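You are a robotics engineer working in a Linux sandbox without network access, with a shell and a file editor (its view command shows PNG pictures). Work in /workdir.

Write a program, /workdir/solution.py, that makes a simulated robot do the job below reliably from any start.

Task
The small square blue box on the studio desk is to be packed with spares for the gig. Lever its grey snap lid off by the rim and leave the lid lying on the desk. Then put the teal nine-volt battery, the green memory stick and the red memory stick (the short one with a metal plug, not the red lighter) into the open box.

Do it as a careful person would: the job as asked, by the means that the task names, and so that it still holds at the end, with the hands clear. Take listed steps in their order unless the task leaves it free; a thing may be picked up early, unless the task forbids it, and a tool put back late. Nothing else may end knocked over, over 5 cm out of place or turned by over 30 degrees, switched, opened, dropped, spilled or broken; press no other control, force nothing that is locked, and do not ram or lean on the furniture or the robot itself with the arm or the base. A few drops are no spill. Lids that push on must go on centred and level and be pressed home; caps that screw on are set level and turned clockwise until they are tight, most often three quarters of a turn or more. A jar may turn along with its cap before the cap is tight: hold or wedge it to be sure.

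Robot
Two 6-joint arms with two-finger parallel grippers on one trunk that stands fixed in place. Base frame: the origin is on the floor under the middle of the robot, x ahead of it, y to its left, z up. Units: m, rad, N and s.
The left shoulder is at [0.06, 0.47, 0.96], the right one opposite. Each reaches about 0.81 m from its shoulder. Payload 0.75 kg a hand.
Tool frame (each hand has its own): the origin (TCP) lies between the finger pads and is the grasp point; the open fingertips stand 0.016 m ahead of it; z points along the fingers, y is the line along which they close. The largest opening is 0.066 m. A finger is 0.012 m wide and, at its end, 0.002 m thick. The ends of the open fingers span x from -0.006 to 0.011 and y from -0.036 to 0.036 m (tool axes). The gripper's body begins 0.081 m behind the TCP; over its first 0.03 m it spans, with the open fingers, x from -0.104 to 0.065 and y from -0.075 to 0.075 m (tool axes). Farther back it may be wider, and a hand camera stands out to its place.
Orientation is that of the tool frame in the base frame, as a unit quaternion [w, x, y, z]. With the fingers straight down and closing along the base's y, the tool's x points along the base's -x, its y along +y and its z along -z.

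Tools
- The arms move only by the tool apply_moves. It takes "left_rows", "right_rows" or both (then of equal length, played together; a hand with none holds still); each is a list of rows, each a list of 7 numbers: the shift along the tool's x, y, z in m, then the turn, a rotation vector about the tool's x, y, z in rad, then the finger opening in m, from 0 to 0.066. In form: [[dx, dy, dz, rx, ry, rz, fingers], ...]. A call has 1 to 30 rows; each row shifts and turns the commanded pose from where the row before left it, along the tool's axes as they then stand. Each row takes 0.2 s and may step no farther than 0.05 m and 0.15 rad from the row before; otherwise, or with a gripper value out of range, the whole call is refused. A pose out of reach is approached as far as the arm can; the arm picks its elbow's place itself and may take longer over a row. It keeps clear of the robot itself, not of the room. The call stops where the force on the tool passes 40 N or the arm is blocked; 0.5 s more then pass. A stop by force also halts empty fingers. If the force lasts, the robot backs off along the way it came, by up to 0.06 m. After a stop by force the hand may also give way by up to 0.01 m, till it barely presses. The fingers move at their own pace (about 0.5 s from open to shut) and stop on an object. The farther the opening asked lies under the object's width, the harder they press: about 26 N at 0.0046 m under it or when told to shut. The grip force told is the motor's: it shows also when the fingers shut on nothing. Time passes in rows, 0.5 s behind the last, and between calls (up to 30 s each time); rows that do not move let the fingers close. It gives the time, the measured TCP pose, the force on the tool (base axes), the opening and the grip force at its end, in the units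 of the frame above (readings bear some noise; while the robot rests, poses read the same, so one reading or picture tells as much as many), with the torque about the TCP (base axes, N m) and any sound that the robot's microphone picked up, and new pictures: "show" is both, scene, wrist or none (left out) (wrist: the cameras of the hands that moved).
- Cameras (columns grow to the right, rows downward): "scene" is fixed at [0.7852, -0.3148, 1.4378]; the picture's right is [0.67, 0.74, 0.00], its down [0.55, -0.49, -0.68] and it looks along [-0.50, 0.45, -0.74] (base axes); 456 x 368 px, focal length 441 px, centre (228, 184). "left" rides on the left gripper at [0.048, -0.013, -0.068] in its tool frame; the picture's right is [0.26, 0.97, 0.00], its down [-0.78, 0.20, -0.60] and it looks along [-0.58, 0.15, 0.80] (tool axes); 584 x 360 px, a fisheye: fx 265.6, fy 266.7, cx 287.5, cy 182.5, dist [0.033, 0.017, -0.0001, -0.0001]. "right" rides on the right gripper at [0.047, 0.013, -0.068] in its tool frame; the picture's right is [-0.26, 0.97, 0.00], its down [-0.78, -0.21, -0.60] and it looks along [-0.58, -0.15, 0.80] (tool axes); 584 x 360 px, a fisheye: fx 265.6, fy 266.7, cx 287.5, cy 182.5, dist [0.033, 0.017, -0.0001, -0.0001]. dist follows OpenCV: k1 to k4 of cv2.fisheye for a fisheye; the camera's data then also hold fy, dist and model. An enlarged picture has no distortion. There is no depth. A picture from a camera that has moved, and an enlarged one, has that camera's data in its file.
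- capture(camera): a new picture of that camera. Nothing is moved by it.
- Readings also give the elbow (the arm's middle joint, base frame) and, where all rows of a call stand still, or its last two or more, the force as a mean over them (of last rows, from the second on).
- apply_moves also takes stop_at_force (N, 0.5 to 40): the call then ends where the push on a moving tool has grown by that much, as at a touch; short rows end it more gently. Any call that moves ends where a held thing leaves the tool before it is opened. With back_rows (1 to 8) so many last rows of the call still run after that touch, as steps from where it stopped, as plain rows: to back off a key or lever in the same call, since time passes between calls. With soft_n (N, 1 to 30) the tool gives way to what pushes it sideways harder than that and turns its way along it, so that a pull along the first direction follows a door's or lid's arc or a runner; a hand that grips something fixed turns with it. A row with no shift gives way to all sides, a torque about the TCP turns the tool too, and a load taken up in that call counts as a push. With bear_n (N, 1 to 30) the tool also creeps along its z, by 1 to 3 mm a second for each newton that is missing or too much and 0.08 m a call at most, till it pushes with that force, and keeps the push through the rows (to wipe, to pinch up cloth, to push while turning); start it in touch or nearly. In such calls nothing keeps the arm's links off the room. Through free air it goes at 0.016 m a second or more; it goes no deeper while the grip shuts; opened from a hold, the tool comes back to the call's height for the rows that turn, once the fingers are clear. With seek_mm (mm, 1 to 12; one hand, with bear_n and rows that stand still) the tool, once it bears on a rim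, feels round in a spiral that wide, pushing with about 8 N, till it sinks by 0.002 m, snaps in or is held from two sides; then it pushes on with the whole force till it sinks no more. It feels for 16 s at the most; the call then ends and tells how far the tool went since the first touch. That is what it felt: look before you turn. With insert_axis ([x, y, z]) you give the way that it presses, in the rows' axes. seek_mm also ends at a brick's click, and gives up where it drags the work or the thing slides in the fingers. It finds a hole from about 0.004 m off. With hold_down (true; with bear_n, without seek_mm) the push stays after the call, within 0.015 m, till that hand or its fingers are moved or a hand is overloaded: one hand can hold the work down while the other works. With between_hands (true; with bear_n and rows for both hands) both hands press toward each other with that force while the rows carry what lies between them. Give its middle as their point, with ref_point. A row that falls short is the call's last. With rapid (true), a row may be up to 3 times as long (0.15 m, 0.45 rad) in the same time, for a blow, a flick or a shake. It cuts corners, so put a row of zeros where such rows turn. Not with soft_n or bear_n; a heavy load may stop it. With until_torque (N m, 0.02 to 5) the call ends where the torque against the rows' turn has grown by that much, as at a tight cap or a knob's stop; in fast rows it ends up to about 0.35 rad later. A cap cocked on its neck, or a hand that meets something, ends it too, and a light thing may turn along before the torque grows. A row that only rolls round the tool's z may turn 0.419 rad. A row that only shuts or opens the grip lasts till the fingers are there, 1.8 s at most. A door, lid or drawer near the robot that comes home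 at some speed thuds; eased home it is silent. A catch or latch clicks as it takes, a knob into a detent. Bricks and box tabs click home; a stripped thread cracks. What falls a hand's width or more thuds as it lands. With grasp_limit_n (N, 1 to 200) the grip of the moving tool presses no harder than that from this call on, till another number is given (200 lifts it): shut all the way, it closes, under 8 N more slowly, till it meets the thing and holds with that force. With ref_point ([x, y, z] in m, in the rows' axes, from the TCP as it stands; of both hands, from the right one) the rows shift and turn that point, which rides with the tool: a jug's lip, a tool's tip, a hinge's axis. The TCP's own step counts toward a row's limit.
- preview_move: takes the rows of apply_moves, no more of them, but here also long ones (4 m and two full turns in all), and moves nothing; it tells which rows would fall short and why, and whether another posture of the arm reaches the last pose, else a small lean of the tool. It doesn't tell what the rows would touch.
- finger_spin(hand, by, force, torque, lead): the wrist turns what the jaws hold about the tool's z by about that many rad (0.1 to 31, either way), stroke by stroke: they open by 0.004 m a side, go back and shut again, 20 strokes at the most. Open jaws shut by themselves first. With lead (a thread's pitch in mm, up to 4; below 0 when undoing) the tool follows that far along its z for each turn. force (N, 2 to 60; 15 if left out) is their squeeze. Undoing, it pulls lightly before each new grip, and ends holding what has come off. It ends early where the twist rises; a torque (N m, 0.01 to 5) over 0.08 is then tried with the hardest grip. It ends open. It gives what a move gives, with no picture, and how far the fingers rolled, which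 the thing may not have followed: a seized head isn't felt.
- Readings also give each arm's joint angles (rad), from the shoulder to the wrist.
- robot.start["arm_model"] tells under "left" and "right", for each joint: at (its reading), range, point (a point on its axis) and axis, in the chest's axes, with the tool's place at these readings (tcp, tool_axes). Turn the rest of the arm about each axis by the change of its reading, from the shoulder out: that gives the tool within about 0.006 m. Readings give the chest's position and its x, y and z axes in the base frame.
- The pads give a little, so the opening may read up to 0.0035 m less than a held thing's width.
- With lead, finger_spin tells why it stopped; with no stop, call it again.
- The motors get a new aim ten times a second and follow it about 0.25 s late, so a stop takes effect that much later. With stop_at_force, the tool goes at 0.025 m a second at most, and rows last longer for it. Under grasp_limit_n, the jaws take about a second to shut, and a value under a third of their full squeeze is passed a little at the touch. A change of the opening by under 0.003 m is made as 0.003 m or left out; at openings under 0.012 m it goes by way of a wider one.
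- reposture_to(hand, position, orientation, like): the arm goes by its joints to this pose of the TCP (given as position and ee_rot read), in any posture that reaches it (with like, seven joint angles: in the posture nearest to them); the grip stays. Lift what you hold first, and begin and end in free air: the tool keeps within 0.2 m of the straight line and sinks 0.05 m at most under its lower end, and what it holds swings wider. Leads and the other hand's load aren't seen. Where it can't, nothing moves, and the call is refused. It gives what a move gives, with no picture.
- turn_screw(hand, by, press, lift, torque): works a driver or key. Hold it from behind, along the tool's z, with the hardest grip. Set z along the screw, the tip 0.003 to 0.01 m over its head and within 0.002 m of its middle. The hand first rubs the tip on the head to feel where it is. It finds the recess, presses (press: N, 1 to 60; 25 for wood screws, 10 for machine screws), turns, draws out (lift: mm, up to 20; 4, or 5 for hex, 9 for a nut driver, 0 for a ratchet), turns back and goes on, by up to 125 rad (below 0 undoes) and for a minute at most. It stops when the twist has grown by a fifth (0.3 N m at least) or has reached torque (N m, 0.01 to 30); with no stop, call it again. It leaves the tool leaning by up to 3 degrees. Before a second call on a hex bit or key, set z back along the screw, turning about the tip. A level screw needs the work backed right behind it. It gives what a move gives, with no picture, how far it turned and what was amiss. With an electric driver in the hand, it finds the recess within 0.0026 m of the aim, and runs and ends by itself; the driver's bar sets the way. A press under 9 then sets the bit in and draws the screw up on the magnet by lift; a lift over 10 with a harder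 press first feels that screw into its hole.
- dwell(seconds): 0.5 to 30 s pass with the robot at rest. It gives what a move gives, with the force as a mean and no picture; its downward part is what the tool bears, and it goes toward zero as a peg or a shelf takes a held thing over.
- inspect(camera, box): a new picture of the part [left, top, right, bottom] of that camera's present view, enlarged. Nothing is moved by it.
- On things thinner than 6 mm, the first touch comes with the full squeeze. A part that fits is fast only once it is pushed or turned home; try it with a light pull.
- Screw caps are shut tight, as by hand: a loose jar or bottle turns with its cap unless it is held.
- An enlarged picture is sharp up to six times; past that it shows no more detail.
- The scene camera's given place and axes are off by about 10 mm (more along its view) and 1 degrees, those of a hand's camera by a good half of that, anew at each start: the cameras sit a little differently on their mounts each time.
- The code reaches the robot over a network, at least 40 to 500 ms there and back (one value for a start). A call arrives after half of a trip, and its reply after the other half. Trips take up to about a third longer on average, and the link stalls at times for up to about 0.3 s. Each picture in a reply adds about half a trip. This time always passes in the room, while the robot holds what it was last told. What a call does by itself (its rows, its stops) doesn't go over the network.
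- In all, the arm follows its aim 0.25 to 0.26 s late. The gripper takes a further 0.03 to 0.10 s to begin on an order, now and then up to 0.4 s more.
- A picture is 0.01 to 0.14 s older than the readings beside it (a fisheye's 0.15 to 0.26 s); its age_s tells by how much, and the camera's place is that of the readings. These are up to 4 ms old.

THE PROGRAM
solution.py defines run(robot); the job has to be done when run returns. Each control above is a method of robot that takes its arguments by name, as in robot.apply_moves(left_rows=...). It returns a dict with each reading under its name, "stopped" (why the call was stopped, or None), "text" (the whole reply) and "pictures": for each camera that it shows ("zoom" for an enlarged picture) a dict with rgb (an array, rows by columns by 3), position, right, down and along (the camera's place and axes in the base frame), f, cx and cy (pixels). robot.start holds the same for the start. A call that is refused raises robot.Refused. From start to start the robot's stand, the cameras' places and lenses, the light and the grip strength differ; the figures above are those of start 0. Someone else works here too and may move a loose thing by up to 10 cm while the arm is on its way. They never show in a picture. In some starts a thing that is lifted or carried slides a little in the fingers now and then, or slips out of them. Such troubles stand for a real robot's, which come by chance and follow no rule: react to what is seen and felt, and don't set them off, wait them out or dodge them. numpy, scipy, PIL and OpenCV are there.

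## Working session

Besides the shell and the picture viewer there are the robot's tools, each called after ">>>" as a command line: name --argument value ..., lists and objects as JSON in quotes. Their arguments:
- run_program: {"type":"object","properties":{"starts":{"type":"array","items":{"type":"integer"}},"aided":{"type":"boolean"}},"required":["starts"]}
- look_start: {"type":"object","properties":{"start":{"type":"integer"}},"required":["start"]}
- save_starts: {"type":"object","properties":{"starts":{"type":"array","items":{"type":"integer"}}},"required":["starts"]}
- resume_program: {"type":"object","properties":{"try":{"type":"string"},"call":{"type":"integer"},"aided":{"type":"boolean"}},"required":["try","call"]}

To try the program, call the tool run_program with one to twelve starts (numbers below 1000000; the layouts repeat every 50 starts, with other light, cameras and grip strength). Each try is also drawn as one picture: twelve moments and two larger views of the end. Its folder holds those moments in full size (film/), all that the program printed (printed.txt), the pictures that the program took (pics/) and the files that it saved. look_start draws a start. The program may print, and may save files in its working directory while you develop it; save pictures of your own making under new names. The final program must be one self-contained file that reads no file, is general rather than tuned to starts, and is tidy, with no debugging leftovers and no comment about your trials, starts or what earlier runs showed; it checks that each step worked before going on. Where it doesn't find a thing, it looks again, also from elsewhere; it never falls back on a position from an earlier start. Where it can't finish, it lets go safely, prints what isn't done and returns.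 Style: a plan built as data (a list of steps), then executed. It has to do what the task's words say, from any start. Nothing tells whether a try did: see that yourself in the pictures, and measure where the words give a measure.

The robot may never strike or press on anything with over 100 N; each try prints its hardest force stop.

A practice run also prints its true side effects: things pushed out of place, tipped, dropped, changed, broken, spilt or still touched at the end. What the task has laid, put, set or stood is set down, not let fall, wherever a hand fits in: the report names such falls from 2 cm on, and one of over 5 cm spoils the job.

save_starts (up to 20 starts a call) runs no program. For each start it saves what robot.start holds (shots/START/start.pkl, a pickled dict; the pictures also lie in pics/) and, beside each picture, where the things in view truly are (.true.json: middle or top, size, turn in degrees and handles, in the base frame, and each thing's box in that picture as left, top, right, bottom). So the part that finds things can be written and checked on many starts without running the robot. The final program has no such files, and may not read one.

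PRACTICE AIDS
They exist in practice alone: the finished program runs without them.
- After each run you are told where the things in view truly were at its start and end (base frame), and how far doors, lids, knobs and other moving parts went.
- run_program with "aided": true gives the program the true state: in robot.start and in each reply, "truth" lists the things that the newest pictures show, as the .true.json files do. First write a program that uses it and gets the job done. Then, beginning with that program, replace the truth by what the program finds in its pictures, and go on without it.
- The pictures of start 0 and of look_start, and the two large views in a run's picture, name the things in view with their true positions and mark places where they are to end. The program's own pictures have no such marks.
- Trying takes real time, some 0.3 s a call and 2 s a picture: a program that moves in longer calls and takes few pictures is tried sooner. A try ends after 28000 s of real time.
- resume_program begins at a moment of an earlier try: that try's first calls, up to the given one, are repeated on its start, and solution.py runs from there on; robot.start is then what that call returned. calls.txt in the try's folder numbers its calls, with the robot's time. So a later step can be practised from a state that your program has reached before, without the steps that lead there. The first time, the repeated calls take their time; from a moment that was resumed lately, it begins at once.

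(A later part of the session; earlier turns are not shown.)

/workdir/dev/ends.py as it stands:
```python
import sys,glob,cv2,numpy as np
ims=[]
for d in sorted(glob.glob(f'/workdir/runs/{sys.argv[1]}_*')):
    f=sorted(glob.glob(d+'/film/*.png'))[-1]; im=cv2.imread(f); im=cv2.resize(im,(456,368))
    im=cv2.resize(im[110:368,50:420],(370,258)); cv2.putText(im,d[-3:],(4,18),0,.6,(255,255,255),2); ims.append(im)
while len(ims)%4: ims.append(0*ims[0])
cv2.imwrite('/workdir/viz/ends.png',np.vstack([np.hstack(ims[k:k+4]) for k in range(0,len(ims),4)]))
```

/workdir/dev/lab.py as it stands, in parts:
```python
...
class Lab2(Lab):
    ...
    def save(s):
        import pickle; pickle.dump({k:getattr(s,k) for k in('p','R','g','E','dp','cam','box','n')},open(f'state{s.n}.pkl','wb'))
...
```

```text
truly, at the end (base frame, m): ear plug box middle [0.439, 0.071, 0.771], turned -93.0 degrees; nine volt battery middle [0.438, 0.074, 0.762], turned -93.0 degrees; memory stick middle [0.44, 0.071, 0.783], turned -133.0 degrees; memory stick middle [0.44, 0.069, 0.775], turned -143.0 degrees; ear plug box lid middle [0.433, 0.179, 0.761], turned -98.0 degrees; laptop lid middle [0.476, -0.191, 0.78], turned to -0.0 degrees (shut 0.0, open 103.0); first f key middle [0.464, -0.524, 0.856], turned to -0.0 degrees (shut 0.0, open 4.0); laptop middle [0.483, -0.191, 0.761], turned -86.0 degrees; first f sharp key middle [0.484, -0.536, 0.865], turned to -0.0 degrees (shut 0.0, open 6.0); first g sharp key middle [0.484, -0.559, 0.865], turned to -0.0 degrees (shut 0.0, open 6.0); first a sharp key middle [0.484, -0.581, 0.865], turned to -0.0 degrees (shut 0.0, open 6.0); second c key middle [0.465, -0.614, 0.856], turned to -0.0 degrees (shut 0.0, open 4.0); video adapter middle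 [0.57, 0.115, 0.755], turned 76.0 degrees; keys fader middle [0.414, -0.636, 0.815], slid to -0.0 (shut 0.0, open 0.08); second c sharp key middle [0.485, -0.626, 0.865], turned to -0.0 degrees (shut 0.0, open 6.0); usb plug middle [0.627, 0.265, 0.754], turned -62.0 degrees
truly, parts that move: laptop lid turns from 0 (shut) to 103 (open) degrees: -0 at the start, -0 to -0 on the way, -0 at the end; kick fader slides from 0 (shut) to 80 (open) mm: -0 at the start, -0 to -0 on the way, -0 at the end; snare fader slides from 0 (shut) to 80 (open) mm: -0 at the start, -0 to -0 on the way, -0 at the end; hats fader slides from 0 (shut) to 80 (open) mm: -0 at the start, -0 to -0 on the way, -0 at the end; red keyboard octave down button slides from 0 (shut) to 2 (open) mm: -0 at the start, -0 to -0 on the way, -0 at the end; red keyboard arp button slides from 0 (shut) to 2 (open) mm: -0 at the start, -0 to -0 on the way, -0 at the end; bass fader slides from 0 (shut) to 80 (open) mm: -0 at the start, -0 to -0 on the way, -0 at the end; red keyboard hold button slides from 0 (shut) to 2 (open) mm: -0 at the start, -0 to -0 on the way, -0 at the end
Done.

start 435: the program ran to its end; ended at 196 s after 118 calls; force stops 0; side effects: none; picture: runs/096_start435/film.png
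truly, at the start (base frame, m): ear plug box middle [0.39, 0.08, 0.771], turned -90.0 degrees; nine volt battery middle [0.43, -0.14, 0.792], turned -90.0 degrees; memory stick middle [0.376, -0.08, 0.787], turned -90.0 degrees; memory stick middle [0.466, -0.07, 0.787], turned -90.0 degrees; ear plug box lid middle [0.39, 0.08, 0.803], turned -90.0 degrees; laptop lid middle [0.426, -0.191, 0.78], turned to -0.0 degrees (shut 0.0, open 103.0); laptop middle [0.433, -0.191, 0.761], turned -86.0 degrees; white adapter lead middle [0.465, 0.027, 0.759]; usb plug middle [0.466, 0.02, 0.754], turned 80.0 degrees; video adapter middle [0.52, 0.115, 0.755], turned 76.0 degrees; jack plug middle [0.522, 0.006, 0.754], turned 13.0 degrees; loose usb cable middle [0.559, 0.132, 0.755]; usb plug middle [0.574, -0.019, 0.754], turned 38.0 degrees; kick fader middle [0.364, -0.498, 0.815], slid to -0.0 (shut 0.0, open 0.08); first f key middle [0.414, -0.524, 0.856], turned to -0.0 degrees (shut 0.0, open 4.0); usb hub lead middle [0.628, -0.226, 0.754]
truly, at the end (base frame, m): ear plug box middle [0.391, 0.081, 0.771], turned -88.0 degrees; nine volt battery middle [0.387, 0.077, 0.762], turned 178.0 degrees; memory stick middle [0.395, 0.082, 0.783], turned -40.0 degrees; memory stick middle [0.393, 0.081, 0.775], turned -37.0 degrees; ear plug box lid middle [0.385, 0.214, 0.761], turned -86.0 degrees; laptop lid middle [0.426, -0.191, 0.78], turned to -0.0 degrees (shut 0.0, open 103.0); kick fader middle [0.364, -0.498, 0.815], slid to -0.0 (shut 0.0, open 0.08); laptop middle [0.433, -0.191, 0.761], turned -86.0 degrees; first f key middle [0.414, -0.524, 0.856], turned to -0.0 degrees (shut 0.0, open 4.0); snare fader middle [0.364, -0.533, 0.815], slid to -0.0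 (shut 0.0, open 0.08); first f sharp key middle [0.434, -0.536, 0.865], turned to -0.0 degrees (shut 0.0, open 6.0); first g key middle [0.41, -0.548, 0.855], turned to -0.0 degrees (shut 0.0, open 4.0); red keyboard octave down button middle [0.525, -0.471, 0.88], slid to -0.0 (shut 0.0, open 0.002); first g sharp key middle [0.434, -0.559, 0.865], turned to -0.0 degrees (shut 0.0, open 6.0); first a key middle [0.41, -0.57, 0.855], turned to -0.0 degrees (shut 0.0, open 4.0); red keyboard arp button middle [0.525, -0.501, 0.88], slid to -0.0 (shut 0.0, open 0.002)
truly, parts that move: laptop lid turns from 0 (shut) to 103 (open) degrees: -0 at the start, -0 to -0 on the way, -0 at the end; kick fader slides from 0 (shut) to 80 (open) mm: -0 at the start, -0 to -0 on the way, -0 at the end; first f key turns from 0 (shut) to 4 (open) degrees: -0 at the start, -0 to -0 on the way, -0 at the end; snare fader slides from 0 (shut) to 80 (open) mm: -0 at the start, -0 to -0 on the way, -0 at the end; first f sharp key turns from 0 (shut) to 6 (open) degrees: -0 at the start, -0 to -0 on the way, -0 at the end; first g key turns from 0 (shut) to 4 (open) degrees: -0 at the start, -0 to -0 on the way, -0 at the end; red keyboard octave down button slides from 0 (shut) to 2 (open) mm: -0 at the start, -0 to -0 on the way, -0 at the end; first g sharp key turns from 0 (shut) to 6 (open) degrees: -0 at the start, -0 to -0 on the way, -0 at the end
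Done.
```

```bash
cd /workdir && python3 dev/ends.py 096; cmp solution.py runs/096_start435/solution.py && echo same; grep -n -i "trial\|start [0-9]\|debug\|earlier run" solution.py; sed -n 1,30p solution.py
```

```text
same
"""Lever the lid off the blue box, lay it on the desk and pack the spares into the box.

Things are found by fitting block models to the pictures. Each hand works from what its own
camera sees, close to the target, since the joint readings alone are not exact enough.
"""
from collections import Counter, namedtuple
from itertools import product

import cv2
import numpy as np
from scipy.optimize import least_squares
from scipy.spatial.transform import Rotation

# ---------------------------------------------------------------- geometry

UP = np.array([0.0, 0.0, 1.0])


def unit(v):
    v = np.asarray(v, float)
    return v / (np.linalg.norm(v, axis=-1, keepdims=True) + 1e-12)


def ramp(x, zero, one):
    return np.clip((x - zero) / (one - zero), 0, 1)


def turn(rotvec):
    return Rotation.from_rotvec(rotvec).as_matrix()
```

View /workdir/viz/ends.png

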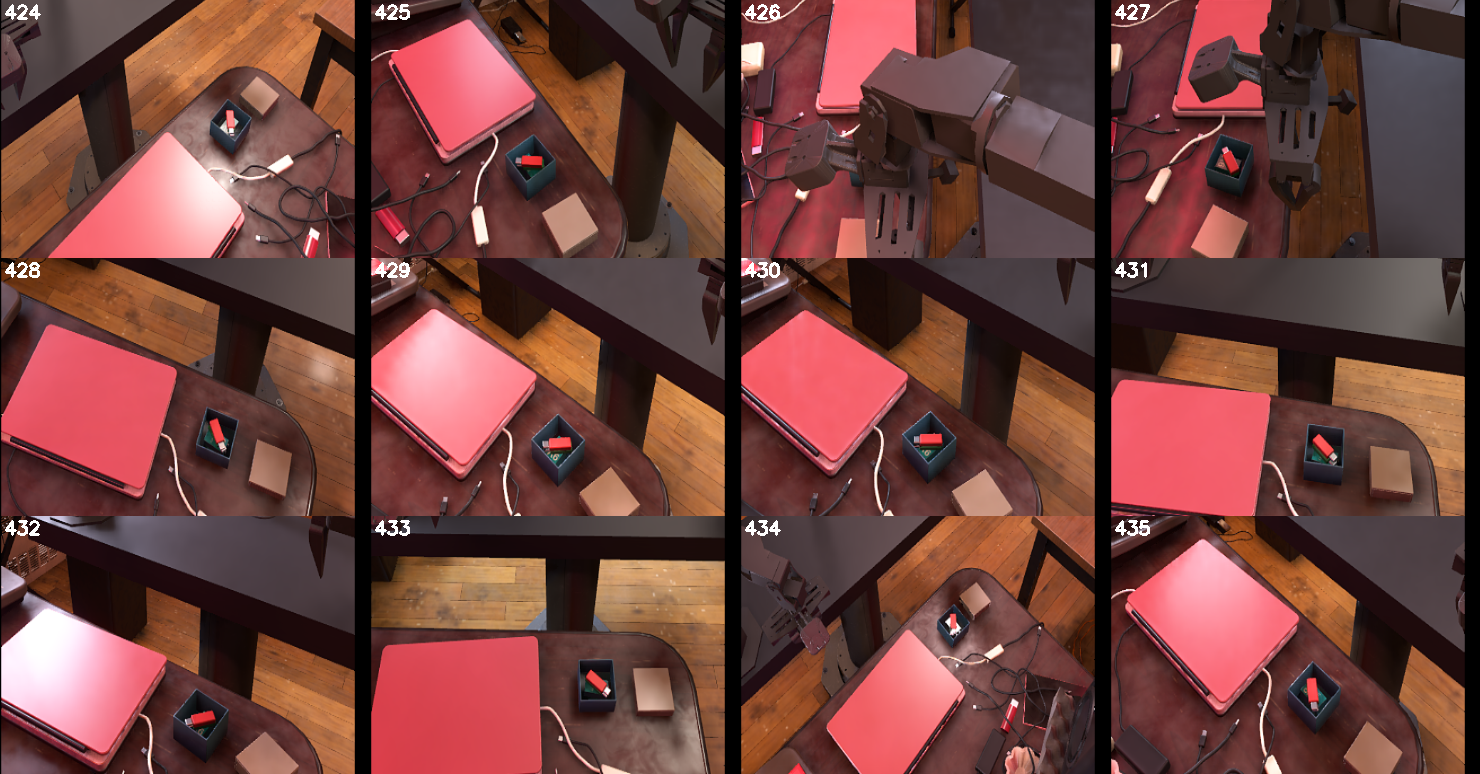

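View /workdir/runs/096_start429/film.png

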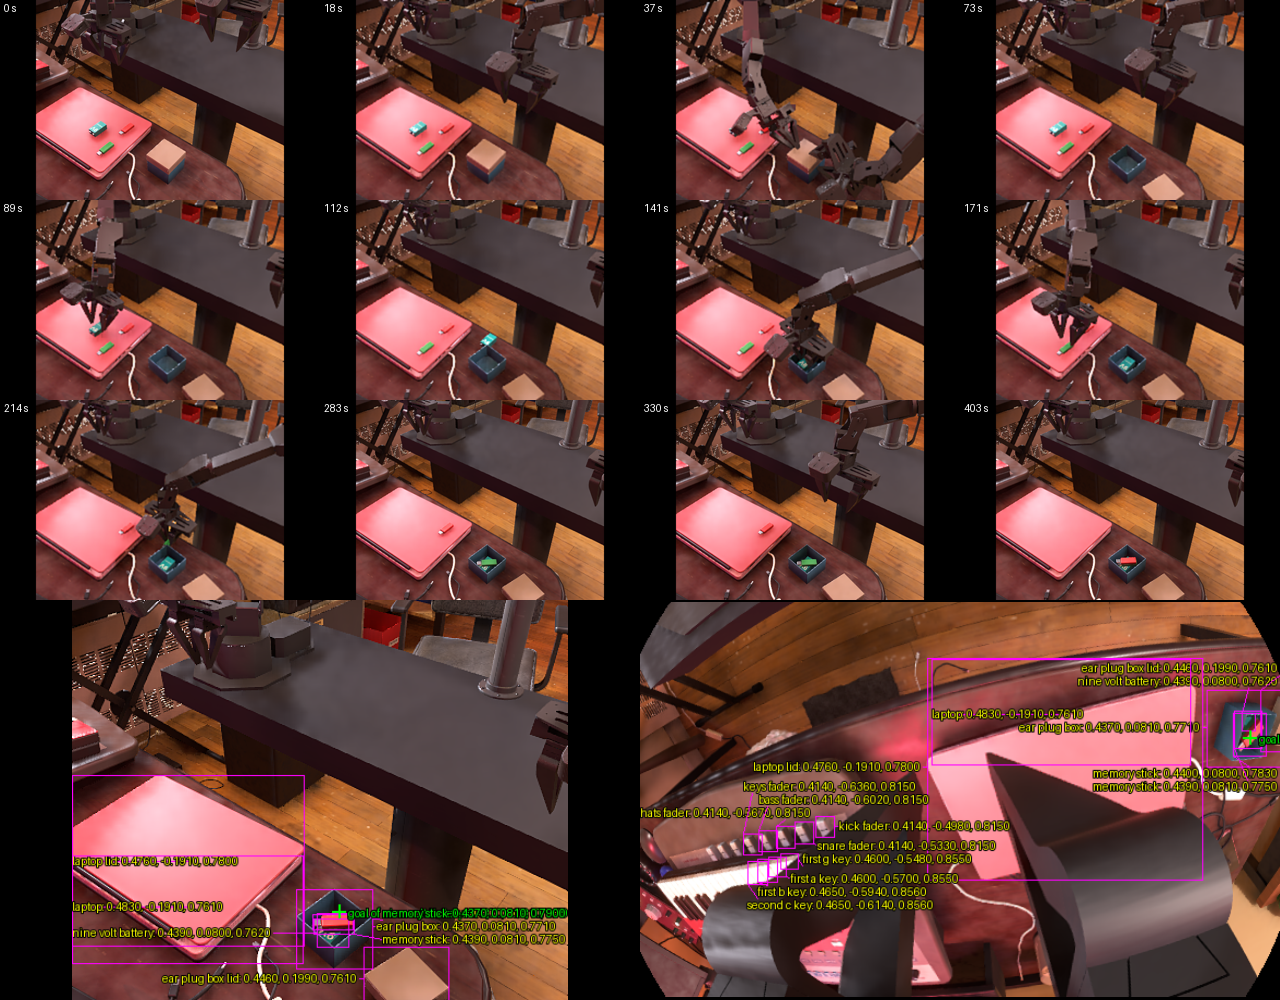

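```bash
cd /workdir && python3 - <<'E'
from PIL import Image
import glob
a=sorted(glob.glob('runs/096_start426/pics/*_right.png')+glob.glob('runs/096_start426/pics/*_left.png'))[-1]
print(a)
A=Image.open(a).convert('RGB').resize((876,540))
B=Image.open('runs/096_start428/film.png').convert('RGB').crop((0,0,1280,600))
W=Image.new('RGB',(1280,1140)); W.paste(A,(0,0)); W.paste(B,(0,540)); W.save('viz/last.png')
E
```

```text
runs/096_start426/pics/127_right.png
```

View /workdir/viz/last.png

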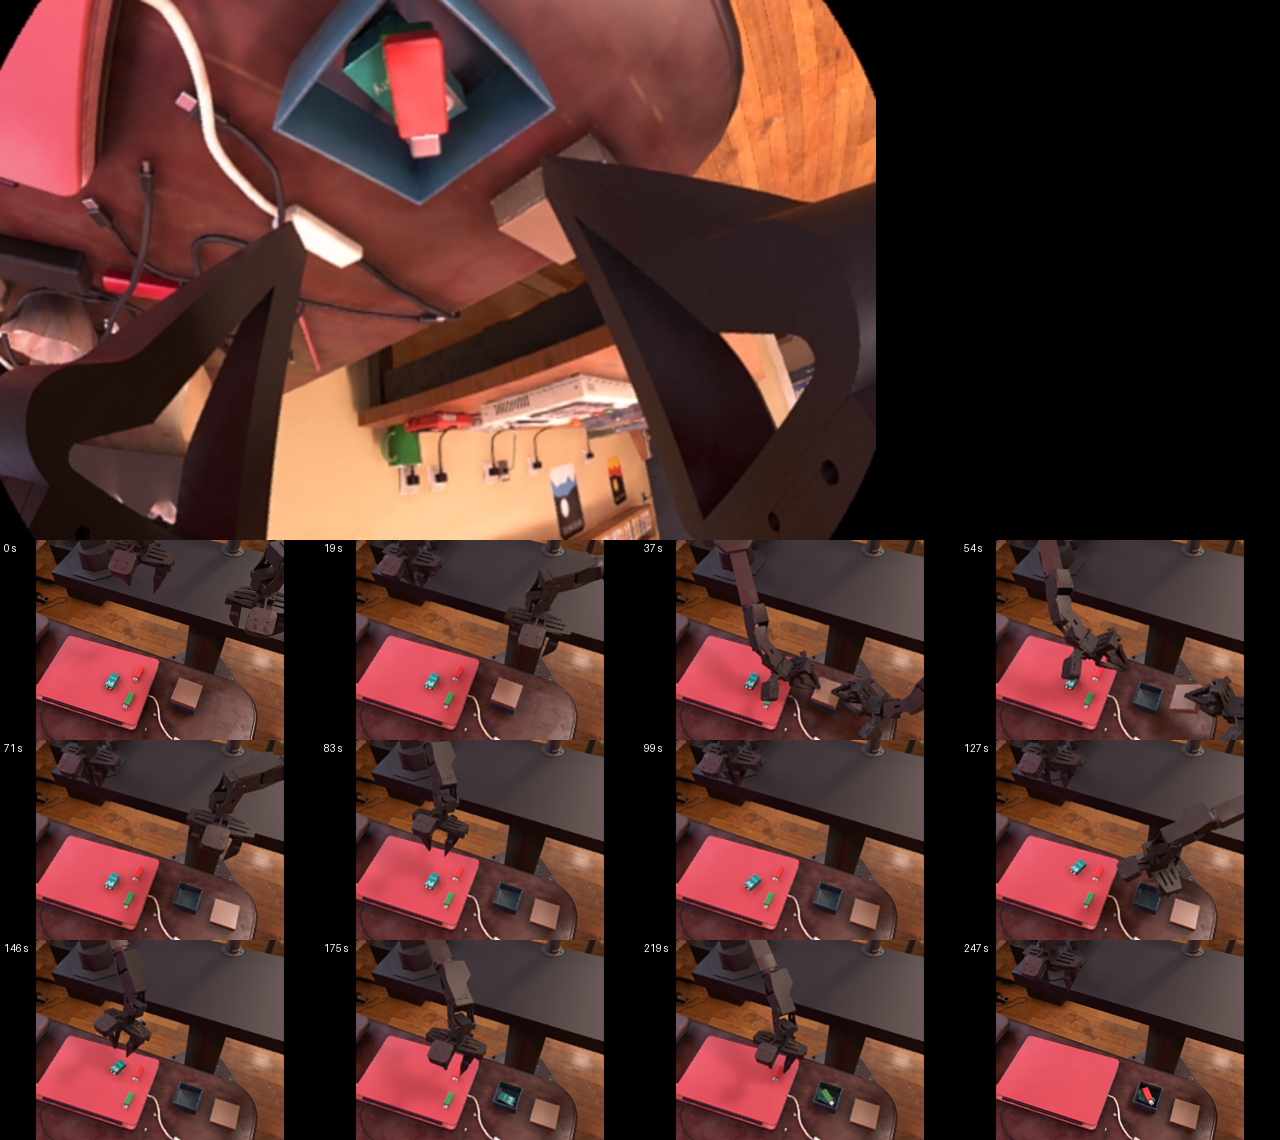

